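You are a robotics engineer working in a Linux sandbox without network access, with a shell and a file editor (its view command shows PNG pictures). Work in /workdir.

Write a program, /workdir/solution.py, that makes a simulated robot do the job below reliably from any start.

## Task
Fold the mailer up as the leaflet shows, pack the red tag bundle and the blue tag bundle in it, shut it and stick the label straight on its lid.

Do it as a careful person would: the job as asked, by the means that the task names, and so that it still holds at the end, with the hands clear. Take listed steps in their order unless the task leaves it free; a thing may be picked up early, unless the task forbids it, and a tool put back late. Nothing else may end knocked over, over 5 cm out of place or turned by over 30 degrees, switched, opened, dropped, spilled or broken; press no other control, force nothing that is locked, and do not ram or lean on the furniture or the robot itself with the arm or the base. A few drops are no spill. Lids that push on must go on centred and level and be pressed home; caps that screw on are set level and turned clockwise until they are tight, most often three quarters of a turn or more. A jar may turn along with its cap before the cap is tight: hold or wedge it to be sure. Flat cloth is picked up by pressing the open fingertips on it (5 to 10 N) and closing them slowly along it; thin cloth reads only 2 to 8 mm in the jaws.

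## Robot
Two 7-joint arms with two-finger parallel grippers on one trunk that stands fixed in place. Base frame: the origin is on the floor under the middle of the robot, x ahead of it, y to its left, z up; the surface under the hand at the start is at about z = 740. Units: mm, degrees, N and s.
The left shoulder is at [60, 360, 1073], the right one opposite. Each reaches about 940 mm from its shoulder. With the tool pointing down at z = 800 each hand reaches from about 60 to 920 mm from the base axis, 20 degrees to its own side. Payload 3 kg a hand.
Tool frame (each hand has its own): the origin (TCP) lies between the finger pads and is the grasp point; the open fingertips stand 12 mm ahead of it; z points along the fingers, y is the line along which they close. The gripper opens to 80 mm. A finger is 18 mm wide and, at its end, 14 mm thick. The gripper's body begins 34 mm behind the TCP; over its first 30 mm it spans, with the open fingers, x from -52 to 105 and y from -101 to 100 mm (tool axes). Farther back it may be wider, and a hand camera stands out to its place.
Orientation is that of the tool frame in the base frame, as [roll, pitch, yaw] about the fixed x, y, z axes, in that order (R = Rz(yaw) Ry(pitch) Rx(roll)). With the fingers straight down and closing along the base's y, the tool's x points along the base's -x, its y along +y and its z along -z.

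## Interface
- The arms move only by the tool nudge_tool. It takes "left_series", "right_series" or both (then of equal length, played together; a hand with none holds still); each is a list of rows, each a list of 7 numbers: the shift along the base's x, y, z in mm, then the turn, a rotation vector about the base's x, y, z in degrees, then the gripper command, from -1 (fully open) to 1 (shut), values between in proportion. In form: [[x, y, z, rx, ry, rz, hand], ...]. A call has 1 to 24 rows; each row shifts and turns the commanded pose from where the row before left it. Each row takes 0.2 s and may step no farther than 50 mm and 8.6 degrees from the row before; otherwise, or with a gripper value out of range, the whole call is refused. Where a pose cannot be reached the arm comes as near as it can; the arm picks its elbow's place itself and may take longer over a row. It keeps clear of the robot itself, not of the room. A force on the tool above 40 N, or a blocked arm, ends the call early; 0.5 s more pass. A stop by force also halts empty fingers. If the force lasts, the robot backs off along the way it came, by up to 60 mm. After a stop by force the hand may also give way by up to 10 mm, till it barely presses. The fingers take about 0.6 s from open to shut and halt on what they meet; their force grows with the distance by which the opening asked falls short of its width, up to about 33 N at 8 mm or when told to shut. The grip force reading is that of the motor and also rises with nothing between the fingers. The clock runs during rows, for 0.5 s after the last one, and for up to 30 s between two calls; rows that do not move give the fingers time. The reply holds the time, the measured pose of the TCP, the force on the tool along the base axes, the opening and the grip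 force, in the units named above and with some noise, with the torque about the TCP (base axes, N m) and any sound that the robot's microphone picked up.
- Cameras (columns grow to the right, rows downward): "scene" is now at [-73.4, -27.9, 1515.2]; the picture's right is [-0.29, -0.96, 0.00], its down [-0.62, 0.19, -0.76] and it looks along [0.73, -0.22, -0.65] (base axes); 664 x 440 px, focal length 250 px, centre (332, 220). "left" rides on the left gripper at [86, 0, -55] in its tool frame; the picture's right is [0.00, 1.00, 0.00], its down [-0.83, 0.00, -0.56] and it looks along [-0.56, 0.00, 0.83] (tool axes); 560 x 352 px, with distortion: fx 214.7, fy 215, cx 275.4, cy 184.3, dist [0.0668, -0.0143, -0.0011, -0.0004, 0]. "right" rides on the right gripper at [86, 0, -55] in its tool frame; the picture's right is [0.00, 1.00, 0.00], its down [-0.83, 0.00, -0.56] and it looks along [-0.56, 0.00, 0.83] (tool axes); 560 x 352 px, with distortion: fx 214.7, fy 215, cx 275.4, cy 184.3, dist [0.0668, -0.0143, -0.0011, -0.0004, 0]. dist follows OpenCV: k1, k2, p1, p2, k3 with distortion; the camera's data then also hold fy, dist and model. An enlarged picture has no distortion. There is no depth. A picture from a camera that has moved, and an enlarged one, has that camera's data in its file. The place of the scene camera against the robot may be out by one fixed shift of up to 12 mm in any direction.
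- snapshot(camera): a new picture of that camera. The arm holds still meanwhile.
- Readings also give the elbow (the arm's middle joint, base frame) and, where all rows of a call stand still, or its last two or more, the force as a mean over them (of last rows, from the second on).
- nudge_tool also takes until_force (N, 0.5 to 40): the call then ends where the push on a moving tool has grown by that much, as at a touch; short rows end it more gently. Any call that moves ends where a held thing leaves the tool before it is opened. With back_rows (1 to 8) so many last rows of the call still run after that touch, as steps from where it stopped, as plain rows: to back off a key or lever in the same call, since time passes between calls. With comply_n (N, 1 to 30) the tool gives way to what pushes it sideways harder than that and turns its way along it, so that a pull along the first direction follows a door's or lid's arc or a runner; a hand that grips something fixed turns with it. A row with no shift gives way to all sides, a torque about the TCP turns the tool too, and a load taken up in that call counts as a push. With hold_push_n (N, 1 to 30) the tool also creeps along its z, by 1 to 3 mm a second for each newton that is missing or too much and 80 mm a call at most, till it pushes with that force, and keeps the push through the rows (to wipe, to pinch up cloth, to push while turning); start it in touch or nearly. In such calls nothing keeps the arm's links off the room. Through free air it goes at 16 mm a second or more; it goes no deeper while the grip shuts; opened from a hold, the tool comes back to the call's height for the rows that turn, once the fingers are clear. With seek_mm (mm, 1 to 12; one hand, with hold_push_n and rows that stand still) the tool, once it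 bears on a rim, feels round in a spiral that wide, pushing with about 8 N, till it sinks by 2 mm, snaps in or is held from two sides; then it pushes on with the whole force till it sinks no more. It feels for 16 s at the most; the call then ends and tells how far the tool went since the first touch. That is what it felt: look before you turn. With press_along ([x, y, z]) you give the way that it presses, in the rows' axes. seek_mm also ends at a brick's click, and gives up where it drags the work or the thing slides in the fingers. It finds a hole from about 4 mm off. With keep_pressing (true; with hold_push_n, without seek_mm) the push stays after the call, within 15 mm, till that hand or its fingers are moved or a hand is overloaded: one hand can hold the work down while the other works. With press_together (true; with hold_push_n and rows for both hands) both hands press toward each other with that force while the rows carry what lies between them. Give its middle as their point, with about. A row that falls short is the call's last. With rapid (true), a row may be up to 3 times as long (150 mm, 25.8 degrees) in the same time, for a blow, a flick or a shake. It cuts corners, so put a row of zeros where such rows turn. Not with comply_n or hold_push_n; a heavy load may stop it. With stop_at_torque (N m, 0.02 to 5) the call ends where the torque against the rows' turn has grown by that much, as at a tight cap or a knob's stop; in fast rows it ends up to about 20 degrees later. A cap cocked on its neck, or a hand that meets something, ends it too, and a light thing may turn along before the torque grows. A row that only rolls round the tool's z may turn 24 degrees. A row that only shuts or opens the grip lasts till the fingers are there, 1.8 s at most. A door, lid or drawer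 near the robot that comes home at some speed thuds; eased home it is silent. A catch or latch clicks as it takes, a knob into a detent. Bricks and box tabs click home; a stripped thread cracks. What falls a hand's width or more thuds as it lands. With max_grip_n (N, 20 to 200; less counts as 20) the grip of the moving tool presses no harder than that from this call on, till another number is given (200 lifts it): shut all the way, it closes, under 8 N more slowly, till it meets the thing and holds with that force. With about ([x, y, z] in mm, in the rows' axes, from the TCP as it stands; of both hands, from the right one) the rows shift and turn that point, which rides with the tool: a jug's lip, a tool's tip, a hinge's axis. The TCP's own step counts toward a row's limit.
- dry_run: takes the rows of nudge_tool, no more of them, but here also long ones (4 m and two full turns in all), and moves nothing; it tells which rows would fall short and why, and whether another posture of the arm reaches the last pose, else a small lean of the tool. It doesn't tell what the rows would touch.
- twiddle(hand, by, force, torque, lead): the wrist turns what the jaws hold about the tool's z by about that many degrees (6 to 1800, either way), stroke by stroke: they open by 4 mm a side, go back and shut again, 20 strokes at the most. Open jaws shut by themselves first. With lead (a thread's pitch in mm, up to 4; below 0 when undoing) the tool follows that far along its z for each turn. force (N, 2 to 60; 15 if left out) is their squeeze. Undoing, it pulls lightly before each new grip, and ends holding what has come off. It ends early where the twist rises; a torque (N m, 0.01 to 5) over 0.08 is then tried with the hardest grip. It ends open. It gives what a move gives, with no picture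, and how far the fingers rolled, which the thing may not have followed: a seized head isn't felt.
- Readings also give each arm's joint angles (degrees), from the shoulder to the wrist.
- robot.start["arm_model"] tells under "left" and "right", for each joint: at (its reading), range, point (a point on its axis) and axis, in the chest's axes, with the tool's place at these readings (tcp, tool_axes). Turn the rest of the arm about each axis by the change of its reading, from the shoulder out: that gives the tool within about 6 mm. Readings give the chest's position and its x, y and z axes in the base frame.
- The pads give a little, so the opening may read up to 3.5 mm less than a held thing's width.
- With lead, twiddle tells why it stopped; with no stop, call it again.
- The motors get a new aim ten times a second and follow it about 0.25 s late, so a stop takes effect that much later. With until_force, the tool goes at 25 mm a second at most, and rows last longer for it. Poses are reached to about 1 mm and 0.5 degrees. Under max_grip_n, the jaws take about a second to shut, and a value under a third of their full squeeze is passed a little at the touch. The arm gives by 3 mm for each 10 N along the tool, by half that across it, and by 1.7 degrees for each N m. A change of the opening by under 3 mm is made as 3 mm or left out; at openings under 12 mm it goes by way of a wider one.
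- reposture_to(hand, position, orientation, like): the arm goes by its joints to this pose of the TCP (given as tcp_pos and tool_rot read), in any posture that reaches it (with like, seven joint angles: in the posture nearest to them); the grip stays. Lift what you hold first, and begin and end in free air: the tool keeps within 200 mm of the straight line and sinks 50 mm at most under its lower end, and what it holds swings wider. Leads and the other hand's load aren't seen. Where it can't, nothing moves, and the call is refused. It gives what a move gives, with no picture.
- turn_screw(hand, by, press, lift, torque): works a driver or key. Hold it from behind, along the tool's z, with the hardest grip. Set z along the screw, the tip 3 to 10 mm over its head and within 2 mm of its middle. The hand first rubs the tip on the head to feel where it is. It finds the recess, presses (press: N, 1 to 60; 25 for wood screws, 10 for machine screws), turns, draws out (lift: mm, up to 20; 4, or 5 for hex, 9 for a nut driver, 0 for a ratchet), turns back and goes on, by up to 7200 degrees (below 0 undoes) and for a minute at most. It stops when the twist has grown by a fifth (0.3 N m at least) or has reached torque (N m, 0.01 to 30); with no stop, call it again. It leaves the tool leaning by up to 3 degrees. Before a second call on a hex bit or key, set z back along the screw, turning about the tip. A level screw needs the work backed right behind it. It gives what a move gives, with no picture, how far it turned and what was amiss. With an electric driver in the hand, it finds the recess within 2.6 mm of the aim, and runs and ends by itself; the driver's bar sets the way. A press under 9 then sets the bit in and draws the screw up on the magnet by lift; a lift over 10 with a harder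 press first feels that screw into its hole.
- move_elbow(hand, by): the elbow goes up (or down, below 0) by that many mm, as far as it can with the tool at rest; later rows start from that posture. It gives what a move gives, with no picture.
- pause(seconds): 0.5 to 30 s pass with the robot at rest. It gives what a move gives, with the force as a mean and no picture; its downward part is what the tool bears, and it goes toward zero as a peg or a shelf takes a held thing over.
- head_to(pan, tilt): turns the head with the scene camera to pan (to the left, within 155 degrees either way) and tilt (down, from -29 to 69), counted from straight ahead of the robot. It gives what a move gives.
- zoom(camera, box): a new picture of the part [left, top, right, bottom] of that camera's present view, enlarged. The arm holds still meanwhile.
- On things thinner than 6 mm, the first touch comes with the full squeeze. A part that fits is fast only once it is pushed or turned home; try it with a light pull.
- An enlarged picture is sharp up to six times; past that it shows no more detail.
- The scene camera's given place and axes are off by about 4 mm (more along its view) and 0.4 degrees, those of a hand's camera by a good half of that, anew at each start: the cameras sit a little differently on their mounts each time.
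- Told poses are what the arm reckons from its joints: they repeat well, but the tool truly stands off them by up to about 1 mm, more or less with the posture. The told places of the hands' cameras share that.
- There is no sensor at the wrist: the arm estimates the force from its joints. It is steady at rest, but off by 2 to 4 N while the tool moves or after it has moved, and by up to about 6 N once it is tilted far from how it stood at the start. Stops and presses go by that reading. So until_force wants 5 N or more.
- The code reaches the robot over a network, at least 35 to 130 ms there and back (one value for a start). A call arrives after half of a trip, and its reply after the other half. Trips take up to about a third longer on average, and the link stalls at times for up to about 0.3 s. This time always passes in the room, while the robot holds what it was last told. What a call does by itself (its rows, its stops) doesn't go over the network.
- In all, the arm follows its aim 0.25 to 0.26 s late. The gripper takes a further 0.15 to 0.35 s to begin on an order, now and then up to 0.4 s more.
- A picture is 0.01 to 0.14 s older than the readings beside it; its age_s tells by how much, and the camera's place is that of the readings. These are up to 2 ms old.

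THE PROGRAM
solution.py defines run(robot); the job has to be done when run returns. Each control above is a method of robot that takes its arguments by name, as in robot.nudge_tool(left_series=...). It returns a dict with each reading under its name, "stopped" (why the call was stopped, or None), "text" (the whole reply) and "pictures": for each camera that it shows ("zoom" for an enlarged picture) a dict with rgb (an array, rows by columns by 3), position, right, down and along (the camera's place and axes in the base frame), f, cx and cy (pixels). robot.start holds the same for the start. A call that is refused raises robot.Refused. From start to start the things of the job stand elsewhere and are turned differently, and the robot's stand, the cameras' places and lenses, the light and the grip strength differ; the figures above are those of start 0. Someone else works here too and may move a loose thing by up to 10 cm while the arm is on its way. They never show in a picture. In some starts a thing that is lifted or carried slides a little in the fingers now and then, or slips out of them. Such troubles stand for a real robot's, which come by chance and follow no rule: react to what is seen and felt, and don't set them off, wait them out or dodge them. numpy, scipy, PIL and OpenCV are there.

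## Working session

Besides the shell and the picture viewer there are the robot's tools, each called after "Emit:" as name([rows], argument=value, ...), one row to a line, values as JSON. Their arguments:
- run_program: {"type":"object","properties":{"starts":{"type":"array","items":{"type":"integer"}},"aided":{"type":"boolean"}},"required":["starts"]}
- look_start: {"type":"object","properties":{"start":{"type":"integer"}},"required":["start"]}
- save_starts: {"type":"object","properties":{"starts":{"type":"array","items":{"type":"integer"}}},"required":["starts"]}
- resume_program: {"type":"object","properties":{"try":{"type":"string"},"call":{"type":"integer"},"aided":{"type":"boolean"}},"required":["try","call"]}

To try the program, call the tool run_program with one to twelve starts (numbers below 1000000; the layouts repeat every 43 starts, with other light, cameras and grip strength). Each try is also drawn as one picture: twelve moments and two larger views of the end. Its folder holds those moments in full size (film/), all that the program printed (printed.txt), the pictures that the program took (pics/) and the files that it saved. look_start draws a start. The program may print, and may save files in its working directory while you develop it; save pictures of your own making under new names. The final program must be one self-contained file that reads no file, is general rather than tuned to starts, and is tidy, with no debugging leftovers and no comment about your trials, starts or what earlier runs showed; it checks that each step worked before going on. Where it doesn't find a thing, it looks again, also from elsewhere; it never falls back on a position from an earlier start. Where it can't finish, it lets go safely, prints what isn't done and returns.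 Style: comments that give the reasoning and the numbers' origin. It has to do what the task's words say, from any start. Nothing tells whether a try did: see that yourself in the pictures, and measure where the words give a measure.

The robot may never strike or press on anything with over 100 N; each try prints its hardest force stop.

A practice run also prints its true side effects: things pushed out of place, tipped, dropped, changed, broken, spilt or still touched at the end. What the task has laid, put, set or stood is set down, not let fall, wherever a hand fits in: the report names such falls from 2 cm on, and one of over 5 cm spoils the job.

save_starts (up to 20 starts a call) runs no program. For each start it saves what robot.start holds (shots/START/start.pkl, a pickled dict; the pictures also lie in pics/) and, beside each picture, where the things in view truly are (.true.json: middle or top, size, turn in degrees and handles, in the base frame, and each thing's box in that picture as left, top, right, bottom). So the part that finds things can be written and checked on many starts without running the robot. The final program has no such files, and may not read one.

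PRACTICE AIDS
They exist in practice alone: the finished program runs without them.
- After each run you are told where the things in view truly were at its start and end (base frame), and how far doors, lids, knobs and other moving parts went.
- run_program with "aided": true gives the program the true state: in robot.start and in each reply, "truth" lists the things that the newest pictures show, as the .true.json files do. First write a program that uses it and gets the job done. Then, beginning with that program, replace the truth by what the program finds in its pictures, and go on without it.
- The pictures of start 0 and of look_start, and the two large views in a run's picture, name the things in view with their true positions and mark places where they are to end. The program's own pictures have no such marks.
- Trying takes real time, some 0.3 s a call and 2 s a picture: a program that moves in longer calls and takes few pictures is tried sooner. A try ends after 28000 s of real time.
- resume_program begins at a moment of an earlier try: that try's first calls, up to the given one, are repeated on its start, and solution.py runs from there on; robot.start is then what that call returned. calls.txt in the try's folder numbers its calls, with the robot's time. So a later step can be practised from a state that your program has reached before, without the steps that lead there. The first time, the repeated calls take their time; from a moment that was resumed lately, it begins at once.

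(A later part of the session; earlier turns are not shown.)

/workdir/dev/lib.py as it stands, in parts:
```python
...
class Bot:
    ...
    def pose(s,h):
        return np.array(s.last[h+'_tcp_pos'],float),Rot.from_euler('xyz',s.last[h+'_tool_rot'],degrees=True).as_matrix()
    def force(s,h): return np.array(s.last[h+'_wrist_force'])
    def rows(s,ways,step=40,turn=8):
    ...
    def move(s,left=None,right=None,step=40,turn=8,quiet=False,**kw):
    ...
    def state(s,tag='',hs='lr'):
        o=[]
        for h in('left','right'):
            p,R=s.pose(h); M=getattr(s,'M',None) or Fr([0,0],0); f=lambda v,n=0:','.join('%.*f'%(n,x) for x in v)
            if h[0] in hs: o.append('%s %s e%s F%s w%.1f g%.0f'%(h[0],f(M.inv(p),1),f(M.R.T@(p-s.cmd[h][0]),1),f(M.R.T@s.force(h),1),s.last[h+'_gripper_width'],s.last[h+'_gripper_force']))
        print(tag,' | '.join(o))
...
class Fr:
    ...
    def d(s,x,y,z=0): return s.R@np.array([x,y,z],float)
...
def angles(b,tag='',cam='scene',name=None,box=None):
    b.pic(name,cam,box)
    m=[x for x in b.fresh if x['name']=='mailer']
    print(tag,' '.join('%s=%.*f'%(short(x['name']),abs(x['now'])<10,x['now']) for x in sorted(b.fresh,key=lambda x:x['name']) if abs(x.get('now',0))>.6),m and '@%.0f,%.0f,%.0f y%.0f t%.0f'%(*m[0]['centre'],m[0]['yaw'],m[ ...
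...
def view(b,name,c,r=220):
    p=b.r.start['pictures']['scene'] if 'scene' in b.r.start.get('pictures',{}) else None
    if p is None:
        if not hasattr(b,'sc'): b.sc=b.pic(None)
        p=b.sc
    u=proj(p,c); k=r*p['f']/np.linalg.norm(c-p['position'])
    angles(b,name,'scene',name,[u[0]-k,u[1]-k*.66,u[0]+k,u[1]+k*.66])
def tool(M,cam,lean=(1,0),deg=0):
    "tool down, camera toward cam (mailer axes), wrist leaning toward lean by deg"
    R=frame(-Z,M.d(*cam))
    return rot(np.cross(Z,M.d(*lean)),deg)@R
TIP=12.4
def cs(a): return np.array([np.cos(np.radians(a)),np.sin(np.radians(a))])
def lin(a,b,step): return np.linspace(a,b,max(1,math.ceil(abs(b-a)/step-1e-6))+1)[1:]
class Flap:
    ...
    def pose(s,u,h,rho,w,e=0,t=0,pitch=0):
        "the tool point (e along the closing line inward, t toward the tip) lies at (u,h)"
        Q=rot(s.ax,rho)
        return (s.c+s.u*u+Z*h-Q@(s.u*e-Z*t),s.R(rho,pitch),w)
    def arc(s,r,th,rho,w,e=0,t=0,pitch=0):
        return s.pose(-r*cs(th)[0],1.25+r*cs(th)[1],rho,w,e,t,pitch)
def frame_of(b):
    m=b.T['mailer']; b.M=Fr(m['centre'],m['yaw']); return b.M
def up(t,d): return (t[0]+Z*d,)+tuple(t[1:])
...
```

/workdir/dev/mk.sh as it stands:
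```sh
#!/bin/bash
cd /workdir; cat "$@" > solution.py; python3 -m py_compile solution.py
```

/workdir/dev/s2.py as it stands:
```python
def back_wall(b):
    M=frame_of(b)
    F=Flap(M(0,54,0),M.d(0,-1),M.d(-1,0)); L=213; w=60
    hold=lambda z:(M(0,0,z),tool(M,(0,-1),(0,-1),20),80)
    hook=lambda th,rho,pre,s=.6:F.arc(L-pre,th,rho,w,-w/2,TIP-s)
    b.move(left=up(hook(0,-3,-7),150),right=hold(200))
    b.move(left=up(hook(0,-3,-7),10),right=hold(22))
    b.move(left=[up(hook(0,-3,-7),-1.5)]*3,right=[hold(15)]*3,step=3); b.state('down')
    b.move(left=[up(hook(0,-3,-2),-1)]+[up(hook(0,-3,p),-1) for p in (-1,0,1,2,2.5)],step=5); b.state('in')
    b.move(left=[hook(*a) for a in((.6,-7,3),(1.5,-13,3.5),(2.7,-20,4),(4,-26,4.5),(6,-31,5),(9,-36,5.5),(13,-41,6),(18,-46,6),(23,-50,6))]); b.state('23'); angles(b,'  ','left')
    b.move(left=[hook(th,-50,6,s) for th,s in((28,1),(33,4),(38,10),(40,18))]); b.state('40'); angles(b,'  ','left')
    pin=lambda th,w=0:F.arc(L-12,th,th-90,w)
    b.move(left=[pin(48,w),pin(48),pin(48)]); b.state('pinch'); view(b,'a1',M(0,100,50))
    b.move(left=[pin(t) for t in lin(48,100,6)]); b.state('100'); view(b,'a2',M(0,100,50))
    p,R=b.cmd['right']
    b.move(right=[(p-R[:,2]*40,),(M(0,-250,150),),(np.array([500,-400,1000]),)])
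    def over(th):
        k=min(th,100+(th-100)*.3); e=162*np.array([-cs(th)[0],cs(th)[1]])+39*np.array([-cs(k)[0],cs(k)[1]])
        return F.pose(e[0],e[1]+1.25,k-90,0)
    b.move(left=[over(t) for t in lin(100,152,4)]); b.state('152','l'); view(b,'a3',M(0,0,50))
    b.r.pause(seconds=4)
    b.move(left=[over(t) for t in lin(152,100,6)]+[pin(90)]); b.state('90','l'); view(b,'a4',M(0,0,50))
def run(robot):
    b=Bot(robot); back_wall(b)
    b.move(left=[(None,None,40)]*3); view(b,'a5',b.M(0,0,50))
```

View /workdir/start0/pics/000_scene.png

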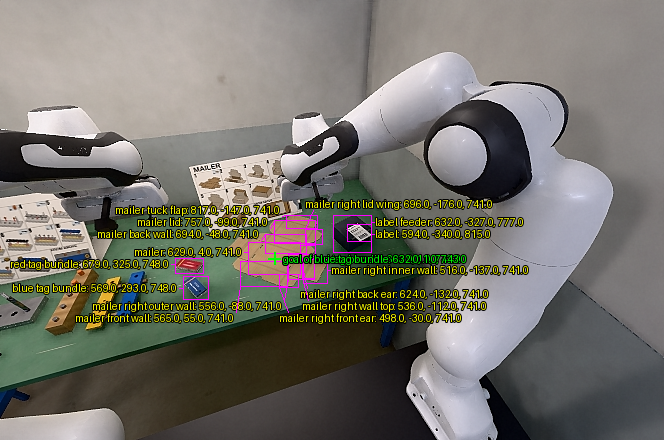

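```bash
cd /workdir; ls runs | tail -12; cat runs/042*/printed.txt | cut -c1-170 | head -40; sed -n 1,60p runs/042*/calls.txt | cut -c1-60 | paste - - - 
```

```text
033_start9
034_start9
035_start9
036_start9
037_start9
038_start29
039_start29
040_start29
041_start29
042_start9
043_start9
044_start9
drag  @561,-145,741 y-88 t0
down l -88.5,95.6,16.7 e0.5,0.0,2.4 F-1.9,-1.7,4.4 w0.0 g29 | r 89.4,-15.7,17.1 e0.4,-0.1,2.8 F1.0,-0.2,6.2 w0.0 g29
end l -125.4,-25.1,16.8 e-0.9,0.3,2.5 F-2.4,2.4,5.4 w0.0 g30 | r 61.8,73.7,17.3 e0.9,0.6,3.0 F4.2,-3.4,7.3 w0.0 g30
drag  @574,-137,742 y-48 t0
down l -58.5,126.9,16.9 e0.2,-0.1,2.6 F-2.1,-0.0,3.8 w0.0 g29 | r 58.9,-46.3,17.4 e0.1,0.8,3.1 F-0.8,-0.8,4.5 w0.0 g30
end l -104.5,74.2,16.7 e-0.0,1.2,2.4 F0.5,2.1,5.6 w0.0 g29 | r 81.0,-26.1,17.2 e0.1,-0.5,2.9 F-0.7,-2.1,6.0 w0.0 g29
drag  @570,-144,742 y-34 t0
down l -47.8,133.1,16.6 e-0.1,-0.4,2.3 F-1.2,-0.1,4.7 w0.0 g29 | r 47.8,-53.0,17.3 e0.2,0.5,3.0 F1.6,-0.2,5.5 w0.0 g30
end l -75.6,112.6,16.9 e-0.4,-0.5,2.6 F0.0,1.4,1.5 w0.0 g29 | r 63.0,-45.5,17.5 e0.5,-0.1,3.2 F-1.2,-3.1,5.8 w0.0 g29
drag  @572,-147,742 y-30 t0
down l -44.4,135.2,16.8 e-0.1,0.0,2.5 F1.3,-0.5,0.9 w0.0 g29 | r 44.8,-55.3,17.3 e0.5,-0.1,3.0 F-0.4,0.9,2.6 w0.0 g30
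end l -67.5,122.3,16.8 e-0.1,0.5,2.5 F-2.4,2.7,2.0 w0.0 g30 | r 52.8,-50.6,17.4 e-0.3,-0.4,3.1 F-1.7,-0.8,4.9 w0.0 g29
drag  @571,-148,742 y-27 t0
down l -42.5,136.7,17.2 e-0.6,0.4,2.9 F0.3,1.4,1.8 w0.0 g29 | r 42.2,-56.3,17.5 e0.4,0.0,3.2 F0.9,-1.0,3.5 w0.0 g29
end l -58.2,127.8,17.2 e-0.0,-0.1,2.9 F-0.8,1.8,1.9 w0.0 g29 | r 48.2,-53.0,17.6 e-0.2,0.0,3.3 F-1.1,-1.7,4.0 w0.0 g29
drag  @574,-148,742 y-26 t0
down l -41.4,136.9,17.3 e-0.4,0.3,3.0 F-0.6,0.6,0.7 w0.0 g29 | r 41.2,-56.7,17.4 e0.2,-0.0,3.1 F-0.1,0.9,2.8 w0.0 g29
end l -58.4,128.4,17.8 e-0.6,0.3,3.5 F-0.5,-0.3,-0.4 w0.0 g30 | r 43.8,-55.5,17.5 e-0.2,0.1,3.2 F-0.0,0.8,2.2 w0.0 g29
drag  @574,-148,742 y-26 t0
down l -87.2,98.7,16.8 e-0.1,-0.0,4.0 F-0.1,0.9,0.7 w0.0 g29 | r 86.6,-18.4,17.5 e-0.4,0.3,4.7 F-0.3,0.4,3.6 w0.0 g29
end l 38.9,120.2,16.8 e-1.0,0.3,4.0 F-3.5,2.6,4.3 w0.0 g29 | r 25.0,-89.3,17.5 e-0.3,0.2,4.7 F3.6,-1.2,5.1 w0.0 g29
drag  @589,-165,742 y-46 t0
down l -97.2,81.1,17.0 e-0.6,0.1,4.2 F-1.1,-0.3,2.0 w0.0 g29 | r 96.4,-0.1,17.4 e-0.3,0.9,4.6 F1.3,0.6,3.5 w0.0 g29
end l -42.2,120.7,17.0 e-0.6,-0.9,4.2 F-0.5,0.8,1.8 w0.0 g30 | r 47.2,-68.6,17.4 e0.0,0.1,4.6 F1.3,0.5,3.9 w0.0 g30
drag  @567,-167,742 y-52 t0
down l -98.9,75.2,17.4 e-0.2,-0.7,4.6 F-0.6,1.1,0.9 w0.0 g29 | r 98.3,4.5,17.9 e-0.3,0.4,5.1 F0.0,-1.3,1.6 w0.0 g29
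end l -47.6,131.6,17.2 e-0.8,-0.7,4.4 F-1.3,-0.7,0.0 w0.0 g30 | r 71.0,-41.3,17.8 e0.4,0.6,5.0 F1.9,1.9,0.4 w0.0 g29
drag  @566,-167,742 y-52 t0
down l -98.8,75.5,17.9 e-0.1,-0.4,5.1 F-0.1,0.4,0.9 w0.0 g28 | r 98.1,4.7,18.2 e-0.6,0.6,5.4 F1.1,1.3,2.1 w0.0 g29
end l -46.4,131.9,18.3 e-0.3,-1.1,5.5 F0.0,0.5,1.0 w0.0 g29 | r 71.7,-40.5,18.0 e0.4,0.6,5.2 F1.4,1.6,0.3 w0.0 g29
drag  @566,-167,742 y-52 t0
down l -99.1,76.0,18.6 e-0.4,0.1,5.8 F-0.8,-0.7,0.8 w0.0 g29 | r 98.4,5.4,18.6 e-0.3,1.3,5.8 F1.6,0.1,3.4 w0.0 g29
end l -46.7,132.4,18.7 e-0.5,-0.6,5.9 F0.7,1.5,2.0 w0.0 g29 | r 71.3,-40.0,19.4 e0.0,1.1,6.6 F0.9,1.2,0.4 w0.0 g29
drag  @566,-167,742 y-52 t0
down l -98.3,75.9,19.4 e0.4,0.0,6.6 F-1.1,-0.8,-0.1 w0.0 g29 | r 98.7,5.1,18.9 e0.0,1.0,6.1 F1.0,0.2,1.2 w0.0 g29
end l -46.4,133.1,19.0 e-0.3,0.1,6.2 F-1.7,0.2,-0.5 w0.0 g29 | r 71.4,-40.4,19.2 e0.1,0.7,6.4 F0.8,0.7,0.6 w0.0 g29
1 0.1 s snapshot	2 3.3 s nudge_tool	3 4.9 s nudge_tool
4 6.3 s nudge_tool	5 10.8 s nudge_tool	6 12.0 s nudge_tool
7 13.3 s nudge_tool	8 14.7 s nudge_tool	9 14.8 s snapshot
10 16.6 s nudge_tool	11 18.2 s nudge_tool	12 19.6 s nudge_tool
13 22.1 s nudge_tool	14 23.3 s nudge_tool	15 24.6 s nudge_tool
16 26.1 s nudge_tool	17 26.3 s snapshot	18 27.9 s nudge_tool
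19 29.3 s nudge_tool	20 30.8 s nudge_tool	21 32.4 s nudge_tool
22 33.6 s nudge_tool	23 35.6 s nudge_tool	24 37.9 s nudge_tool
25 38.0 s snapshot	26 39.6 s nudge_tool	27 41.0 s nudge_tool
28 42.5 s nudge_tool	29 43.9 s nudge_tool	30 45.1 s nudge_tool
31 46.4 s nudge_tool	32 47.9 s nudge_tool	33 48.1 s snapshot
34 49.7 s nudge_tool	35 51.1 s nudge_tool	36 52.6 s nudge_tool
37 53.8 s nudge_tool	38 55.1 s nudge_tool	39 56.4 s nudge_tool
40 58.0 s nudge_tool	41 58.1 s snapshot	42 59.9 s nudge_tool
43 61.3 s nudge_tool	44 62.8 s nudge_tool	45 64.0 s nudge_tool
46 65.2 s nudge_tool	47 66.5 s nudge_tool	48 67.9 s nudge_tool
49 68.0 s snapshot	50 69.8 s nudge_tool	51 71.2 s nudge_tool
52 72.7 s nudge_tool	53 77.1 s nudge_tool	54 78.6 s nudge_tool
55 79.8 s nudge_tool	56 81.3 s nudge_tool	57 81.4 s snapshot
58 83.1 s nudge_tool	59 84.6 s nudge_tool	60 86.0 s nudge_tool
```

```bash
cd /workdir; python3 - <<'E'
s=open('dev/s2.py').read()
s=s.replace("    b.move(left=up(hook(0,-3,-7),10),right=hold(22))\n","    b.move(left=[up(hook(0,-3,-7),10)]*2,right=[hold(22)]*2); b.sync(); b.state('above')\n")
s=s.replace("b=Bot(robot); back_wall(b)","b=Bot(robot); angles(b); back_wall(b)")
open('dev/s2.py','w').write(s)
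s=open('dev/lib.py').read()
s=s.replace("    def force(s,h)","    def sync(s,hs=('left','right')):\n        for h in hs: s.cmd[h]=s.pose(h)\n    def force(s,h)")
open('dev/lib.py','w').write(s)
E
dev/mk.sh dev/lib.py dev/s2.py
```

```text
(no output)
```

Emit:
resume_program(try="042_start9", call=49, aided=true)

```text
start 9: the program ran to its end; ended at 85 s after 12 calls; force stops 0; side effects: order box is still touched; picture: runs/045_start9/film.png
truly, at the start (base frame, mm): mailer middle [561.0, -145.0, 741.0], turned -88.0 degrees; red tag bundle middle [630.0, 182.0, 748.0], turned -117.0 degrees; mailer inside top [565.0, -145.0, 743.0], turned -88.0 degrees; blue tag bundle middle [755.0, 134.0, 748.0], turned -159.0 degrees; label middle [728.0, -439.0, 815.0], turned -119.0 degrees; mailer right back ear middle [646.0, -251.0, 741.0], turned to 0.0 degrees (shut 90.0, open 0.0); mailer right wall top middle [566.0, -294.0, 741.0], turned to 0.0 degrees (shut 90.0, open 0.0); mailer right inner wall middle [567.0, -326.0, 741.0], turned to 0.0 degrees (shut 90.0, open 0.0); mailer right outer wall middle [565.0, -262.0, 741.0], turned to -0.0 degrees (shut 90.0, open 0.0); mailer right lid wing middle [728.0, -238.0, 741.0], turned to 0.0 degrees (shut 90.0, open 0.0); mailer right front ear middle [483.0, -257.0, 741.0], turned to -0.0 degrees (shut 90.0, open 0.0); mailer back wall middle [644.0, -143.0, 741.0], turned to -0.0 degrees (shut 90.0, open 0.0); label feeder middle [764.0, -458.0, 777.0], turned -119.0 degrees; mailer lid middle [724.0, -140.0, 741.0], turned to -0.0 degrees (shut 90.0, open 0.0); mailer left inner wall middle [555.0, 35.0, 741.0], turned to 0.0 degrees (shut 90.0, open 0.0); mailer front wall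 middle [479.0, -148.0, 741.0], turned to 0.0 degrees (shut 90.0, open 0.0)
truly, at the end (base frame, mm): mailer middle [573.0, -151.0, 741.0], turned -26.0 degrees; red tag bundle middle [630.0, 182.0, 748.0], turned -117.0 degrees; mailer inside top [575.0, -148.0, 743.0], turned -26.0 degrees; blue tag bundle middle [755.0, 134.0, 748.0], turned -159.0 degrees; label middle [728.0, -439.0, 815.0], turned -119.0 degrees; mailer back wall middle [609.0, -77.0, 741.0], turned to -0.0 degrees (shut 90.0, open 0.0); mailer front wall middle [538.0, -225.0, 742.0], turned to 0.0 degrees (shut 90.0, open 0.0); mailer left outer wall middle [468.0, -100.0, 742.0], turned to 0.0 degrees (shut 90.0, open 0.0); mailer right outer wall middle [679.0, -202.0, 742.0], turned to 0.0 degrees (shut 90.0, open 0.0); mailer left back ear middle [511.0, -31.0, 742.0], turned to 0.0 degrees (shut 90.0, open 0.0); mailer right back ear middle [706.0, -125.0, 742.0], turned to 0.0 degrees (shut 90.0, open 0.0); mailer left front ear middle [440.0, -177.0, 742.0], turned to 0.0 degrees (shut 90.0, open 0.0); mailer right front ear middle [636.0, -271.0, 742.0], turned to 0.0 degrees (shut 90.0, open 0.0); mailer left wall top middle [439.0, -86.0, 742.0], turned to 0.0 degrees (shut 90.0, open 0.0); mailer right wall top middle [707.0, -216.0, 742.0], turned to 0.0 degrees (shut 90.0, open 0.0); mailer lid middle [645.0, -4.0, 742.0], turned to 0.2 degrees (shut 90.0, open 0.0)
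truly, parts that move: mailer right back ear turns from 90 (shut) to 0 (open) degrees: 0 at the start, 0 to 0 on the way, 0 at the end; mailer right wall top turns from 90 (shut) to 0 (open) degrees: 0 at the start, 0 to 0 on the way, 0 at the end; mailer right inner wall turns from 90 (shut) to 0 (open) degrees: 0 at the start, 0 to 0 on the way, 0 at the end; mailer right outer wall turns from 90 (shut) to 0 (open) degrees: -0 at the start, -0 to -0 on the way, 0 at the end; mailer right lid wing turns from 90 (shut) to 0 (open) degrees: 0 at the start, 0 to 0 on the way, 0 at the end; mailer right front ear turns from 90 (shut) to 0 (open) degrees: -0 at the start, -0 to -0 on the way, 0 at the end; mailer back wall turns from 90 (shut) to 0 (open) degrees: -0 at the start, -0 to -0 on the way, -0 at the end; mailer lid turns from 90 (shut) to 0 (open) degrees: -0 at the start, -0 to 0.2 on the way, 0.2 at the end
  @574,-148,742 y-26 t0
above l 1.0,245.2,24.6 e0.0,0.0,0.0 F-0.3,-0.1,-0.3 w60.2 g0 | r -0.1,-0.3,22.1 e0.0,0.0,0.0 F1.3,0.3,0.3 w79.7 g0
down l -0.2,245.1,14.5 e-0.2,0.5,1.4 F-1.3,0.0,3.8 w60.2 g0 | r 0.7,0.8,17.8 e0.7,0.8,2.8 F1.8,1.5,7.9 w79.6 g0
in l -0.4,237.8,14.4 e-0.4,2.6,0.8 F-2.5,4.2,4.6 w60.7 g2 | r 0.8,0.7,17.8 e0.8,0.7,2.8 F1.9,1.5,7.5 w79.6 g0
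23 l 0.1,234.0,113.1 e0.1,-0.3,0.4 F-0.8,0.5,0.1 w60.2 g0 | r 1.2,-0.4,17.6 e1.2,-0.4,2.6 F1.6,-2.7,8.3 w79.7 g0
    @573,-151,741 y-26 t0
40 l 0.1,189.1,153.7 e0.1,0.1,0.0 F-2.1,0.5,0.3 w60.2 g0 | r 1.2,-0.4,17.6 e1.2,-0.4,2.6 F1.9,-1.5,8.1 w79.7 g0
    @573,-151,741 y-26 t0
pinch l 0.3,188.6,150.9 e0.3,0.1,0.3 F-0.5,0.6,0.6 w0.0 g31 | r 1.2,-0.1,17.6 e1.2,-0.1,2.6 F2.5,-0.2,8.3 w79.6 g0
a1  @573,-151,741 y-26 t0
   ! ['left hand out of reach, approached as far as the arm can: row 7 (row 7: the arm would meet the other arm; short by 4.0 mm and 1.0 degrees)']
ABORT l 0.3,63.7,202.2 e0.0,0.0,0.0 F-0.9,1.6,0.8 w0.0 g31 | r 1.2,-0.1,17.6 e1.2,-0.1,2.6 F2.6,1.3,7.6 w79.6 g0
```

```bash
cd /workdir; cat dev/e4.py | head -40; cut -c1-200 runs/024*/printed.txt | head -30; ls runs/024*; tail -32 runs/024*/solution.py 2>/dev/null
```

```text
def run(robot):
    b=Bot(robot)
    m=b.T['mailer']; b.M=M=Fr(m['centre'],m['yaw'])
    b.move(left=(M(-330,0,250),))
    for name,x,y,z0,dep,rho,w in(('card',0,0,2.5,1.5,0,0),('card20',0,0,2.5,1.5,20,0),('pitch',0,0,2.5,2,-20,0),('card',0,0,2.5,4,0,0),('card20',0,0,2.5,4,20,0)):
        h='right' if z0 else 'left'
        m=b.T['mailer']; b.M=M=Fr(m['centre'],m['yaw'])
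        R=tool(M,(0,-1),(1,0) if rho>=0 else (0,1),abs(rho))
        dz=12.4*np.cos(np.radians(rho))+(14*np.sin(np.radians(rho)) if rho>0 else 2)*(rho!=0)+z0
        b.move(**{h:(M(x,y,60),R,w)}); b.move(**{h:(M(x,y,dz+4),)},step=20); b.state('free',h[0])
        z=dz-dep
        b.move(**{h:[(M(x,y,z),)]*3},step=3); b.state('%s %d'%(name,dep),h[0])
        for dx,dy in ((-40,0),(0,0),(0,-40)):
            b.move(**{h:[(M(x+dx,y+dy,z),)]},step=4); b.state((dx,dy),h[0])
            if z0: angles(b,'  ','right')
        b.move(**{h:(M(x,y,60),)},step=10)
        if not z0: b.move(left=(M(-400,0,250),))
hold l -50.0,-77.2,17.3 e-0.0,0.8,9.3 F-6.1,-5.7,21.1 w40.2 g1 | r 104.4,-78.4,15.7 e-0.0,-0.4,0.9 F-0.3,-0.9,2.4 w79.9 g0
in r 96.2,-78.8,15.8 e2.8,-0.8,1.0 F8.2,-0.2,3.5 w80.0 g0
12 r 95.7,-79.1,24.2 e3.0,-1.1,-0.5 F6.5,2.4,0.4 w80.0 g0
    RFE=9.5 @561,-145,742 y-88 t0
25 r 92.3,-78.9,35.6 e2.7,-0.9,0.6 F7.0,0.7,1.7 w80.0 g0
    RFE=23 @561,-145,742 y-88 t0
40 r 85.9,-79.0,46.4 e2.7,-1.0,0.8 F8.3,0.6,2.7 w80.0 g0
    RFE=38 @561,-145,742 y-88 t0
out r 133.8,-78.5,46.2 e0.7,-0.5,0.6 F0.5,0.7,0.7 w80.0 g0
    RFE=14 @561,-145,742 y-88 t0
20s RFE=14 @561,-146,742 y-88 t0
hold l -49.9,79.0,17.1 e0.1,1.0,9.1 F-3.1,-6.6,15.9 w40.0 g0 | r 105.1,77.5,16.2 e0.6,-0.5,1.4 F-0.5,1.0,2.2 w80.0 g0
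in r 96.7,77.7,16.0 e3.2,-0.3,1.2 F7.3,-1.9,1.9 w80.0 g0
12 r 95.9,77.7,24.3 e3.2,-0.3,-0.4 F6.8,1.7,0.8 w80.0 g0
    RBE=9.6 @561,-145,742 y-88 t0
25 r 93.1,77.7,34.9 e3.5,-0.3,-0.1 F9.2,-0.8,1.7 w80.0 g0
    RBE=23 @562,-145,742 y-88 t0
40 r 85.9,77.8,47.3 e2.7,-0.2,1.7 F6.7,0.8,4.7 w80.0 g0
    RBE=39 @562,-145,742 y-88 t0
60 r 73.1,77.9,58.6 e2.2,-0.1,2.1 F5.2,-0.9,6.1 w80.0 g0
    RBE=59 @562,-145,742 y-88 t0
80 r 59.6,78.0,64.7 e4.1,-0.0,2.1 F10.7,0.8,3.9 w80.0 g0
    RBE=76 @562,-145,742 y-88 t0
out r 105.9,77.7,62.7 e0.4,-0.3,0.1 F1.4,1.0,-0.8 w80.0 g0
    RBE=36 @562,-145,742 y-88 t0
20s RBE=36 @562,-145,742 y-88 t0
calls.txt
film
film.png
pics
printed.txt
solution.py
    p=b.r.start['pictures']['scene'] if 'scene' in b.r.start.get('pictures',{}) else None
    if p is None:
        if not hasattr(b,'sc'): b.sc=b.pic(None)
        p=b.sc
    u=proj(p,c); k=r*p['f']/np.linalg.norm(c-p['position'])
    angles(b,name,'scene',name,[u[0]-k,u[1]-k*.66,u[0]+k,u[1]+k*.66])
def tool(M,cam,lean=(1,0),deg=0):
    "tool down, camera toward cam (mailer axes), wrist leaning toward lean by deg"
    R=frame(-Z,M.d(*cam))
    return rot(np.cross(Z,M.d(*lean)),deg)@R
def run(robot):
    b=Bot(robot)
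    m=b.T['mailer']; b.M=M=Fr(m['centre'],m['yaw'])
    RL=tool(M,(-1,0),(-1,0),25); RR=tool(M,(0,-1),(1,0),4)
    u=lambda a: np.array([np.cos(np.radians(a)),np.sin(np.radians(a))])
    for y,top in((-78,40),(78,80)):
        def arc(a,pre=3):
            e=np.array([85,1.3])+(50.5-pre)*u(a)+1.3*u(a-90)
            return (M(e[0],y,e[1]-.3)-RR@np.array([0,-40,12.3]),RR,80)
        p,_,_=arc(0,-8)
        b.move(left=(M(-50,y,150),RL,40),right=(p+Z*150,RR,80))
        b.move(left=(M(-50,y,30),RL,40),right=(p+Z*20,RR,80))
        b.move(left=[(M(-50,y,8),)]*3,right=arc(0,-8),step=4); b.state('hold')
        b.move(right=[arc(0)]*3); b.state('in','r')
        last=0
        for a in (12,25,40,60,80):
            if a>top: break
            b.move(right=[arc(x) for x in np.linspace(last,a,int(abs(a-last)//6)+1)[1:]]); last=a
            b.state(a,'r'); angles(b,'   ','right')
        b.move(right=(b.cmd['right'][0]+M.d(50,0,0),),step=5); b.state('out','r');angles(b,'   ','right')
        b.r.pause(seconds=20); angles(b,'20s','right')
        b.move(left=(M(-50,y,150),),right=(p+Z*150,))
```

```bash
cd /workdir; cat > dev/s2.py <<'E'
def back_wall(b):
    M=frame_of(b)
    F=Flap(M(0,54,0),M.d(0,-1),M.d(-1,0)); L=213; w=60
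    hold=lambda z:(M(0,-20,z),tool(M,(0,-1),(0,-1),20),80)
    hook=lambda th,rho,pre,s=.6:F.arc(L-pre,th,rho,w,-w/2,TIP-s)
    b.move(left=up(hook(0,-3,-6),150),right=hold(200))
    b.move(left=[up(hook(0,-3,-6),6)]*2,right=[hold(22)]*2); b.sync(); b.state('above')
    b.move(left=[up(hook(0,-3,-6),-2.5)]*3,right=[hold(10)]*3,step=3); b.state('down')
    dz=b.pose('left')[0][2]-hook(0,-3,-6)[0][2]+.6; print('dz',dz)
    b.move(left=[up(hook(0,-3,-6),dz+1)]*2+[up(hook(0,-3,-6),dz)]*2); b.state('hover','l')
    lag=lambda:(b.cmd['left'][0]-b.pose('left')[0])@F.u
    l0=lag()
    for pre in np.arange(-3,9,1.):
        b.move(left=[up(hook(0,-3,pre),dz)]); b.state('in %.0f'%pre,'l')
        if lag()-l0>1.8: break
    for seg in(((.6,-5,0),(1.2,-9,0),(2,-14,.2),(3,-20,.5),(4,-26,1)),((6,-31,1.5),(9,-36,2),(13,-41,2.5),(18,-46,2.5),(23,-50,2.5))):
        b.move(left=[up(hook(th,rho,pre+k),dz) for th,rho,k in seg]); b.state(seg[-1][0]); angles(b,'  ','left')
    b.move(left=[hook(th,-50,6,s) for th,s in((28,1),(33,4),(38,10),(40,18))]); b.state('40'); angles(b,'  ','left')
    pin=lambda th,w=0:F.arc(L-12,th,th-90,w)
    b.move(left=[pin(48,w),pin(48),pin(48)]); b.state('pinch'); view(b,'a1',M(0,100,50))
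    b.move(left=[pin(t) for t in lin(48,78,6)]); b.state('78'); view(b,'a2',M(0,100,50))
    p,R=b.cmd['right']
    b.move(right=[(p-R[:,2]*40,),(M(0,-250,150),),(np.array([500,-400,1000]),)])
    b.move(left=[pin(t) for t in lin(78,100,6)]); b.state('100','l'); angles(b)
    def over(th):
        k=min(th,100+(th-100)*.3); e=162*np.array([-cs(th)[0],cs(th)[1]])+39*np.array([-cs(k)[0],cs(k)[1]])
        return F.pose(e[0],e[1]+1.25,k-90,0)
    b.move(left=[over(t) for t in lin(100,152,4)]); b.state('152','l'); view(b,'a3',M(0,0,50))
    b.r.pause(seconds=4)
    b.move(left=[over(t) for t in lin(152,100,6)]+[pin(90)]); b.state('90','l'); view(b,'a4',M(0,0,50))
def run(robot):
    b=Bot(robot); angles(b); back_wall(b)
    b.move(left=[(None,None,40)]*3); view(b,'a5',b.M(0,0,50))
E
dev/mk.sh dev/lib.py dev/s2.py
```

```text
(no output)
```

Emit:
resume_program(try="042_start9", call=49, aided=true)

```text
start 9: the program ran to its end; ended at 99 s after 25 calls; force stops 0; side effects: none; picture: runs/046_start9/film.png
truly, at the start (base frame, mm): mailer middle [561.0, -145.0, 741.0], turned -88.0 degrees; red tag bundle middle [630.0, 182.0, 748.0], turned -117.0 degrees; mailer inside top [565.0, -145.0, 743.0], turned -88.0 degrees; blue tag bundle middle [755.0, 134.0, 748.0], turned -159.0 degrees; label middle [728.0, -439.0, 815.0], turned -119.0 degrees; mailer right back ear middle [646.0, -251.0, 741.0], turned to 0.0 degrees (shut 90.0, open 0.0); mailer right wall top middle [566.0, -294.0, 741.0], turned to 0.0 degrees (shut 90.0, open 0.0); mailer right inner wall middle [567.0, -326.0, 741.0], turned to 0.0 degrees (shut 90.0, open 0.0); mailer right outer wall middle [565.0, -262.0, 741.0], turned to -0.0 degrees (shut 90.0,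 open 0.0); mailer right lid wing middle [728.0, -238.0, 741.0], turned to 0.0 degrees (shut 90.0, open 0.0); mailer right front ear middle [483.0, -257.0, 741.0], turned to -0.0 degrees (shut 90.0, open 0.0); mailer back wall middle [644.0, -143.0, 741.0], turned to -0.0 degrees (shut 90.0, open 0.0); label feeder middle [764.0, -458.0, 777.0], turned -119.0 degrees; mailer lid middle [724.0, -140.0, 741.0], turned to -0.0 degrees (shut 90.0, open 0.0); mailer left inner wall middle [555.0, 35.0, 741.0], turned to 0.0 degrees (shut 90.0, open 0.0); mailer front wall middle [479.0, -148.0, 741.0], turned to 0.0 degrees (shut 90.0, open 0.0)
truly, at the end (base frame, mm): mailer middle [574.0, -148.0, 742.0], turned -26.0 degrees; red tag bundle middle [630.0, 182.0, 748.0], turned -117.0 degrees; mailer inside top [575.0, -145.0, 743.0], turned -26.0 degrees; blue tag bundle middle [755.0, 134.0, 748.0], turned -159.0 degrees; label middle [728.0, -439.0, 815.0], turned -119.0 degrees; mailer front wall middle [537.0, -222.0, 742.0], turned to 0.0 degrees (shut 90.0, open 0.0); mailer left front ear middle [440.0, -173.0, 742.0], turned to 0.0 degrees (shut 90.0, open 0.0); mailer right front ear middle [635.0, -269.0, 742.0], turned to 0.0 degrees (shut 90.0, open 0.0); mailer left outer wall middle [469.0, -97.0, 742.0], turned to 0.0 degrees (shut 90.0, open 0.0); mailer right outer wall middle [679.0, -200.0, 742.0], turned to 0.0 degrees (shut 90.0, open 0.0); mailer left wall top middle [440.0, -83.0, 742.0], turned to 0.0 degrees (shut 90.0, open 0.0); mailer right wall top middle [707.0, -214.0, 742.0], turned to 0.0 degrees (shut 90.0, open 0.0); mailer back wall middle [610.0, -74.0, 742.0], turned to 0.1 degrees (shut 90.0, open 0.0); mailer left inner wall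 middle [412.0, -69.0, 742.0], turned to -0.0 degrees (shut 90.0, open 0.0); mailer right inner wall middle [735.0, -228.0, 742.0], turned to 0.0 degrees (shut 90.0, open 0.0); mailer left back ear middle [512.0, -28.0, 742.0], turned to 0.0 degrees (shut 90.0, open 0.0)
truly, parts that move: mailer right back ear turns from 90 (shut) to 0 (open) degrees: 0 at the start, 0 to 0 on the way, 0 at the end; mailer right wall top turns from 90 (shut) to 0 (open) degrees: 0 at the start, 0 to 0 on the way, 0 at the end; mailer right inner wall turns from 90 (shut) to 0 (open) degrees: 0 at the start, 0 to 0 on the way, 0 at the end; mailer right outer wall turns from 90 (shut) to 0 (open) degrees: -0 at the start, -0 to -0 on the way, 0 at the end; mailer right lid wing turns from 90 (shut) to 0 (open) degrees: 0 at the start, 0 to 0 on the way, 0 at the end; mailer right front ear turns from 90 (shut) to 0 (open) degrees: -0 at the start, -0 to -0 on the way, 0 at the end; mailer back wall turns from 90 (shut) to 0 (open) degrees: -0 at the start, -0 to 0.1 on the way, 0.1 at the end; mailer lid turns from 90 (shut) to 0 (open) degrees: -0 at the start, -0 to 0.4 on the way, 0.4 at the end
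  @574,-148,742 y-26 t0
above l 0.8,244.0,20.6 e0.0,0.0,0.0 F-0.8,0.1,-0.1 w60.2 g0 | r -0.1,-20.5,21.6 e0.0,0.0,0.0 F0.7,1.5,0.2 w79.7 g0
down l -0.3,243.8,14.1 e-0.3,0.2,2.0 F-1.9,0.2,4.8 w60.2 g0 | r 0.0,-19.5,17.6 e0.0,0.5,7.6 F-4.7,-2.4,18.7 w79.7 g0
dz 0.09609280260779085
hover l -1.0,243.5,15.7 e-1.0,-0.2,1.0 F-0.7,0.0,0.6 w60.2 g0
in -3 l -0.6,240.8,15.0 e-0.6,0.1,0.3 F1.2,-1.3,-0.3 w60.2 g0
in -2 l -0.5,240.1,15.4 e-0.5,0.4,0.7 F1.1,-1.3,-0.1 w60.2 g0
in -1 l -0.1,239.1,15.7 e-0.1,0.5,1.0 F1.0,-0.9,0.4 w60.2 g0
in 0 l -0.6,237.7,15.1 e-0.6,0.1,0.4 F0.8,-0.9,0.1 w60.2 g0
in 1 l -0.6,237.5,15.5 e-0.6,0.8,0.8 F0.8,1.2,0.0 w60.6 g1
in 2 l -0.5,237.5,15.7 e-0.5,1.9,1.0 F0.8,2.0,0.0 w60.7 g1
4 l -0.3,242.1,40.0 e-0.3,0.4,0.2 F-0.9,-0.3,0.2 w60.2 g0 | r 0.1,-19.4,17.6 e0.1,0.6,7.6 F-4.9,-2.5,18.9 w79.7 g0
    @574,-148,741 y-26 t0
23 l -0.8,235.6,114.0 e-0.8,-0.1,0.6 F-0.4,0.1,-1.5 w60.2 g0 | r 0.1,-19.4,17.6 e0.1,0.6,7.6 F-4.5,-2.3,17.8 w79.7 g0
    @574,-148,741 y-26 t0
40 l -0.6,189.5,154.0 e-0.6,0.5,0.3 F-2.6,1.6,-1.2 w60.2 g0 | r 0.2,-19.4,17.6 e0.2,0.6,7.6 F-4.9,-1.8,18.6 w79.7 g0
    @574,-148,741 y-26 t0
pinch l -0.7,188.2,150.8 e-0.7,-0.2,0.2 F-2.3,0.6,0.6 w0.0 g31 | r 0.2,-19.4,17.6 e0.2,0.6,7.6 F-4.9,-2.5,18.7 w79.7 g0
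a1  @574,-148,741 y-26 t0
78 l -0.3,96.0,197.9 e-0.3,0.2,0.0 F-1.7,0.6,0.5 w0.0 g31 | r 0.2,-19.4,17.6 e0.2,0.6,7.6 F-4.9,-2.6,18.8 w79.7 g0
a2  @574,-148,741 y-26 t0
100 l 0.4,19.8,199.3 e0.4,0.7,0.1 F-0.7,-0.1,1.3 w0.0 g31
  @574,-148,742 y-26 t0
   ! ['left hand out of reach, approached as far as the arm can: row 12 (row 12: the arm would meet the other arm; short by 5.0 mm and 0.0 degrees)']
ABORT l -0.5,-96.4,126.3 e0.0,0.0,0.0 F1.1,0.5,-0.4 w0.0 g31 | r 44.0,-258.8,261.1 e0.0,0.1,1.1 F1.5,0.1,1.8 w79.7 g0
```

```bash
cd /workdir; python3 - <<'E'
s=open('dev/s2.py').read()
a=s.index("    b.move(left=up(hook(0,-3,-6),150)"); c=s.index("    b.move(left=[hook(th,-50,6,s)")
s=s[:a]+'''    r0=-2.5
    b.move(left=up(hook(0,r0,-6),150),right=hold(200))
    b.move(left=[up(hook(0,r0,-6),6)]*2,right=[hold(22)]*2); b.sync(); b.state('above')
    b.move(left=[up(hook(0,r0,-6),-2.5)]*3,right=[hold(10)]*3,step=3); b.state('down')
    dz=b.pose('left')[0][2]-hook(0,r0,-6)[0][2]; print('dz',dz)
    lag=lambda:(b.cmd['left'][0]-b.pose('left')[0])@F.u
    for pre in np.arange(-3,9,1.5):
        b.move(left=[up(hook(0,r0,pre),dz-.3)]*2); b.state('in %.0f'%pre,'l')
        if lag()>2.5: break
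    for seg in(((.6,-3,0),(1.2,-4,0)),((2,-6,0),(3,-10,0),(4,-16,0),(5,-22,0)),((6,-28,0),(9,-34,0),(13,-41,0),(18,-46,0),(23,-50,0))):
        b.move(left=[up(hook(th,rho,pre+k),dz) for th,rho,k in seg]); b.state(seg[-1][0],'l'); angles(b,'  ','left')
'''+s[c:]
s=s.replace('w=60','w=76').replace("(np.array([500,-400,1000]),)","(np.array([450,-520,1000]),)")
open('dev/s2.py','w').write(s)
E
dev/mk.sh dev/lib.py dev/s2.py
```

```text
(no output)
```

Emit:
resume_program(try="042_start9", call=49, aided=true)

```text
start 9: the program ran to its end; ended at 109 s after 31 calls; force stops 0; side effects: none; picture: runs/047_start9/film.png
truly, at the start (base frame, mm): mailer middle [561.0, -145.0, 741.0], turned -88.0 degrees; red tag bundle middle [630.0, 182.0, 748.0], turned -117.0 degrees; mailer inside top [565.0, -145.0, 743.0], turned -88.0 degrees; blue tag bundle middle [755.0, 134.0, 748.0], turned -159.0 degrees; label middle [728.0, -439.0, 815.0], turned -119.0 degrees; mailer right back ear middle [646.0, -251.0, 741.0], turned to 0.0 degrees (shut 90.0, open 0.0); mailer right wall top middle [566.0, -294.0, 741.0], turned to 0.0 degrees (shut 90.0, open 0.0); mailer right inner wall middle [567.0, -326.0, 741.0], turned to 0.0 degrees (shut 90.0, open 0.0); mailer right outer wall middle [565.0, -262.0, 741.0], turned to -0.0 degrees (shut 90.0, open 0.0); mailer right lid wing middle [728.0, -238.0, 741.0], turned to 0.0 degrees (shut 90.0, open 0.0); mailer right front ear middle [483.0, -257.0, 741.0], turned to -0.0 degrees (shut 90.0, open 0.0); mailer back wall middle [644.0, -143.0, 741.0], turned to -0.0 degrees (shut 90.0, open 0.0); label feeder middle [764.0, -458.0, 777.0], turned -119.0 degrees; mailer lid middle [724.0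, -140.0, 741.0], turned to -0.0 degrees (shut 90.0, open 0.0); mailer left inner wall middle [555.0, 35.0, 741.0], turned to 0.0 degrees (shut 90.0, open 0.0); mailer front wall middle [479.0, -148.0, 741.0], turned to 0.0 degrees (shut 90.0, open 0.0)
truly, at the end (base frame, mm): mailer middle [574.0, -149.0, 742.0], turned -26.0 degrees; red tag bundle middle [630.0, 182.0, 748.0], turned -117.0 degrees; mailer inside top [575.0, -146.0, 743.0], turned -26.0 degrees; blue tag bundle middle [755.0, 134.0, 748.0], turned -159.0 degrees; label middle [728.0, -439.0, 815.0], turned -119.0 degrees; mailer back wall middle [610.0, -75.0, 742.0], turned to 0.1 degrees (shut 90.0, open 0.0); mailer lid middle [646.0, -3.0, 742.0], turned to -0.1 degrees (shut 90.0, open 0.0); mailer left back ear middle [512.0, -29.0, 742.0], turned to 0.0 degrees (shut 90.0, open 0.0); mailer right back ear middle [707.0, -124.0, 742.0], turned to 0.0 degrees (shut 90.0, open 0.0); mailer left outer wall middle [468.0, -98.0, 742.0], turned to 0.0 degrees (shut 90.0, open 0.0); mailer right outer wall middle [679.0, -201.0, 742.0], turned to 0.0 degrees (shut 90.0, open 0.0); mailer front wall middle [537.0, -223.0, 742.0], turned to 0.0 degrees (shut 90.0, open 0.0); mailer left lid wing middle [558.0, 41.0, 742.0], turned to 0.1 degrees (shut 90.0, open 0.0); mailer right lid wing middle [734.0, -45.0, 742.0], turned to 0.2 degrees (shut 90.0, open 0.0); mailer left wall top middle [440.0, -84.0, 742.0], turned to 0.0 degrees (shut 90.0, open 0.0); mailer right wall top middle [707.0, -215.0, 742.0], turned to 0.0 degrees (shut 90.0, open 0.0)
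truly, parts that move: mailer right back ear turns from 90 (shut) to 0 (open) degrees: 0 at the start, 0 to 0 on the way, 0 at the end; mailer right wall top turns from 90 (shut) to 0 (open) degrees: 0 at the start, 0 to 0 on the way, 0 at the end; mailer right inner wall turns from 90 (shut) to 0 (open) degrees: 0 at the start, 0 to 0 on the way, 0 at the end; mailer right outer wall turns from 90 (shut) to 0 (open) degrees: -0 at the start, -0 to -0 on the way, 0 at the end; mailer right lid wing turns from 90 (shut) to 0 (open) degrees: 0 at the start, 0 to 0.2 on the way, 0.2 at the end; mailer right front ear turns from 90 (shut) to 0 (open) degrees: -0 at the start, -0 to -0 on the way, 0 at the end; mailer back wall turns from 90 (shut) to 0 (open) degrees: -0 at the start, -0 to 2.6 on the way, 0.1 at the end; mailer lid turns from 90 (shut) to 0 (open) degrees: -0 at the start, -0.1 to 3.2 on the way, -0.1 at the end
  @574,-148,742 y-26 t0
above l 0.7,235.2,21.2 e0.0,0.0,0.0 F-0.8,-0.0,-0.4 w76.3 g0 | r -0.3,-20.7,21.6 e0.0,0.0,0.0 F2.0,0.5,1.2 w79.7 g0
down l -0.1,235.5,14.1 e-0.1,-0.1,1.9 F-1.2,1.1,5.6 w76.3 g0 | r 0.5,-19.2,17.5 e0.5,0.8,7.5 F-4.5,-3.1,18.8 w79.6 g0
dz -0.5963057345486504
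in -3 l -0.4,233.6,14.2 e-0.4,1.0,0.4 F-1.2,2.5,3.2 w76.6 g0
in -2 l -0.4,231.6,14.3 e-0.4,0.5,0.5 F-0.4,0.0,2.4 w76.4 g1
in 0 l -0.2,230.8,14.5 e-0.2,1.2,0.7 F-0.3,1.7,2.2 w76.6 g1
in 2 l -0.4,229.3,14.4 e-0.4,1.3,0.6 F0.4,3.0,2.3 w76.8 g2
in 3 l -0.4,229.1,14.4 e-0.4,2.6,0.6 F0.6,4.7,2.2 w77.0 g2
1.2 l -0.6,229.1,18.8 e-0.6,2.3,-0.7 F0.0,5.0,0.3 w76.9 g2
    @574,-149,741 y-26 t0
5 l 0.0,234.2,44.9 e0.0,1.8,0.8 F-1.8,5.5,1.1 w76.9 g2
   BW=2.6 L=3.2 @574,-149,741 y-26 t0
23 l -0.7,232.6,119.7 e-0.7,0.7,0.3 F-3.0,-0.6,-1.0 w76.3 g0
   TF=1.3 @574,-149,741 y-26 t0
40 l -0.6,184.0,159.6 e-0.6,0.1,-0.2 F-3.6,-0.5,-0.1 w76.3 g0 | r 1.1,-19.7,17.6 e1.1,0.3,7.6 F-2.9,-4.0,19.2 w79.8 g0
    @574,-149,741 y-26 t0
pinch l -1.0,189.1,150.5 e-1.0,0.6,-0.1 F-1.8,0.2,-1.8 w0.0 g31 | r 1.2,-19.6,17.6 e1.2,0.4,7.6 F-2.5,-4.1,18.8 w79.8 g0
a1  @574,-149,741 y-26 t0
78 l -0.4,97.1,197.6 e-0.4,1.4,-0.3 F-0.1,0.9,0.6 w0.0 g31 | r 1.2,-19.6,17.6 e1.2,0.4,7.6 F-2.8,-2.8,18.4 w79.8 g0
a2  @574,-149,741 y-26 t0
100 l -0.2,19.1,198.7 e-0.2,0.0,-0.5 F1.4,0.9,-0.4 w0.0 g31
  @574,-149,742 y-26 t0
152 l -1.6,-105.4,112.1 e-1.6,0.5,-0.4 F-1.3,1.1,1.4 w0.0 g31
a3  @574,-149,742 y-26 t0
90 l -0.4,53.4,202.2 e-0.4,-0.6,-0.0 F-0.8,0.4,0.4 w0.0 g31
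a4  @574,-149,742 y-26 t0
a5  @574,-149,742 y-26 t0
```

```bash
cd /workdir; python3 - <<'E'
s=open('dev/s2.py').read()
a=s.index("    for seg in("); c=s.index("    pin=lambda")
s=s[:a]+'''    for seg in(((.6,-3,0),(1.2,-4,0),(2,-8,0),(3,-14,0),(4,-21,.3),(5,-28,1.5),(6,-35,4),(8,-42,8),(11,-48,12)),((18,-50,16),(25,-50,18),(32,-48,20))):
        b.move(left=[up(hook(th,rho,pre+k),dz) for th,rho,k in seg]); b.state(seg[-1][0],'l'); angles(b,'  ','left')
'''+s[c:]
open('dev/s2.py','w').write(s)
E
dev/mk.sh dev/lib.py dev/s2.py
```

```text
(no output)
```

Emit:
resume_program(try="042_start9", call=49, aided=true)

```text
start 9: the program ran to its end; ended at 82 s after 10 calls; force stops 1, the hardest at 40 N; side effects: order box is still touched; picture: runs/048_start9/film.png
truly, at the start (base frame, mm): mailer middle [561.0, -145.0, 741.0], turned -88.0 degrees; red tag bundle middle [630.0, 182.0, 748.0], turned -117.0 degrees; mailer inside top [565.0, -145.0, 743.0], turned -88.0 degrees; blue tag bundle middle [755.0, 134.0, 748.0], turned -159.0 degrees; label middle [728.0, -439.0, 815.0], turned -119.0 degrees; mailer right back ear middle [646.0, -251.0, 741.0], turned to 0.0 degrees (shut 90.0, open 0.0); mailer right wall top middle [566.0, -294.0, 741.0], turned to 0.0 degrees (shut 90.0, open 0.0); mailer right inner wall middle [567.0, -326.0, 741.0], turned to 0.0 degrees (shut 90.0, open 0.0); mailer right outer wall middle [565.0, -262.0, 741.0], turned to -0.0 degrees (shut 90.0, open 0.0); mailer right lid wing middle [728.0, -238.0, 741.0], turned to 0.0 degrees (shut 90.0, open 0.0); mailer right front ear middle [483.0, -257.0, 741.0], turned to -0.0 degrees (shut 90.0, open 0.0); mailer back wall middle [644.0, -143.0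, 741.0], turned to -0.0 degrees (shut 90.0, open 0.0); label feeder middle [764.0, -458.0, 777.0], turned -119.0 degrees; mailer lid middle [724.0, -140.0, 741.0], turned to -0.0 degrees (shut 90.0, open 0.0); mailer left inner wall middle [555.0, 35.0, 741.0], turned to 0.0 degrees (shut 90.0, open 0.0); mailer front wall middle [479.0, -148.0, 741.0], turned to 0.0 degrees (shut 90.0, open 0.0)
truly, at the end (base frame, mm): mailer middle [574.0, -151.0, 741.0], turned -26.0 degrees; red tag bundle middle [630.0, 182.0, 748.0], turned -117.0 degrees; mailer inside top [575.0, -148.0, 743.0], turned -26.0 degrees; blue tag bundle middle [755.0, 134.0, 748.0], turned -159.0 degrees; label middle [728.0, -439.0, 815.0], turned -119.0 degrees; mailer tuck flap middle [679.0, 65.0, 742.0], turned to 0.8 degrees (shut 90.0, open 0.0); mailer front wall middle [538.0, -225.0, 742.0], turned to 0.1 degrees (shut 90.0, open 0.0); mailer lid middle [645.0, -5.0, 742.0], turned to 0.1 degrees (shut 90.0, open 0.0); mailer back wall middle [610.0, -77.0, 741.0], turned to -0.0 degrees (shut 90.0, open 0.0); mailer right outer wall middle [679.0, -203.0, 742.0], turned to 0.0 degrees (shut 90.0, open 0.0); mailer left outer wall middle [469.0, -100.0, 742.0], turned to 0.0 degrees (shut 90.0, open 0.0); mailer right front ear middle [636.0, -272.0, 742.0], turned to 0.0 degrees (shut 90.0, open 0.0); mailer left front ear middle [440.0, -177.0, 742.0], turned to 0.0 degrees (shut 90.0, open 0.0); mailer left lid wing middle [558.0, 39.0, 742.0], turned to 0.0 degrees (shut 90.0, open 0.0); mailer right lid wing middle [734.0, -47.0, 742.0], turned to 0.1 degrees (shut 90.0, open 0.0); mailer right back ear middle [707.0, -126.0, 742.0], turned to 0.0 degrees (shut 90.0, open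 0.0)
truly, parts that move: mailer right back ear turns from 90 (shut) to 0 (open) degrees: 0 at the start, 0 to 0 on the way, 0 at the end; mailer right wall top turns from 90 (shut) to 0 (open) degrees: 0 at the start, 0 to 0 on the way, 0 at the end; mailer right inner wall turns from 90 (shut) to 0 (open) degrees: 0 at the start, 0 to 0 on the way, 0 at the end; mailer right outer wall turns from 90 (shut) to 0 (open) degrees: -0 at the start, -0 to -0 on the way, 0 at the end; mailer right lid wing turns from 90 (shut) to 0 (open) degrees: 0 at the start, 0 to 0.1 on the way, 0.1 at the end; mailer right front ear turns from 90 (shut) to 0 (open) degrees: -0 at the start, -0 to -0 on the way, 0 at the end; mailer back wall turns from 90 (shut) to 0 (open) degrees: -0 at the start, -0 to -0 on the way, -0 at the end; mailer lid turns from 90 (shut) to 0 (open) degrees: -0 at the start, -0 to 0.1 on the way, 0.1 at the end
  @574,-148,742 y-26 t0
above l 1.2,235.1,20.9 e0.0,0.0,0.0 F0.8,0.6,-0.3 w76.3 g0 | r -0.2,-20.2,21.9 e0.0,0.0,0.0 F1.0,0.8,0.1 w79.7 g0
down l -0.5,235.6,14.0 e-0.5,0.1,1.8 F-0.9,0.9,3.7 w76.3 g0 | r 0.4,-19.7,17.5 e0.4,0.3,7.5 F-5.8,-2.6,21.0 w79.7 g0
dz -0.6963057345486732
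in -3 l -0.5,233.1,14.1 e-0.5,0.5,0.4 F-0.4,2.2,3.2 w76.6 g0
in -2 l -0.6,231.1,14.2 e-0.6,0.1,0.5 F-1.9,-0.7,2.3 w76.6 g1
in 0 l -0.6,230.7,14.2 e-0.6,1.1,0.5 F-1.9,0.2,2.4 w76.6 g0
in 2 l -0.8,229.5,14.4 e-0.8,1.4,0.7 F-1.5,1.9,1.8 w76.7 g2
in 3 l -0.8,229.3,14.3 e-0.8,2.7,0.6 F-0.5,3.9,1.4 w76.9 g2
   ! ['stopped in row 9 (right hand): the force on the tool passed its limit at 40 N (the readings are from after the stop); the commanded pose is now the measured one']
ABORT l -1.0,239.6,51.4 e0.0,0.0,0.0 F-1.9,0.6,-0.8 w76.3 g0 | r 1.2,-19.6,17.7 e0.0,0.0,0.0 F2.1,0.3,0.4 w79.6 g0
```

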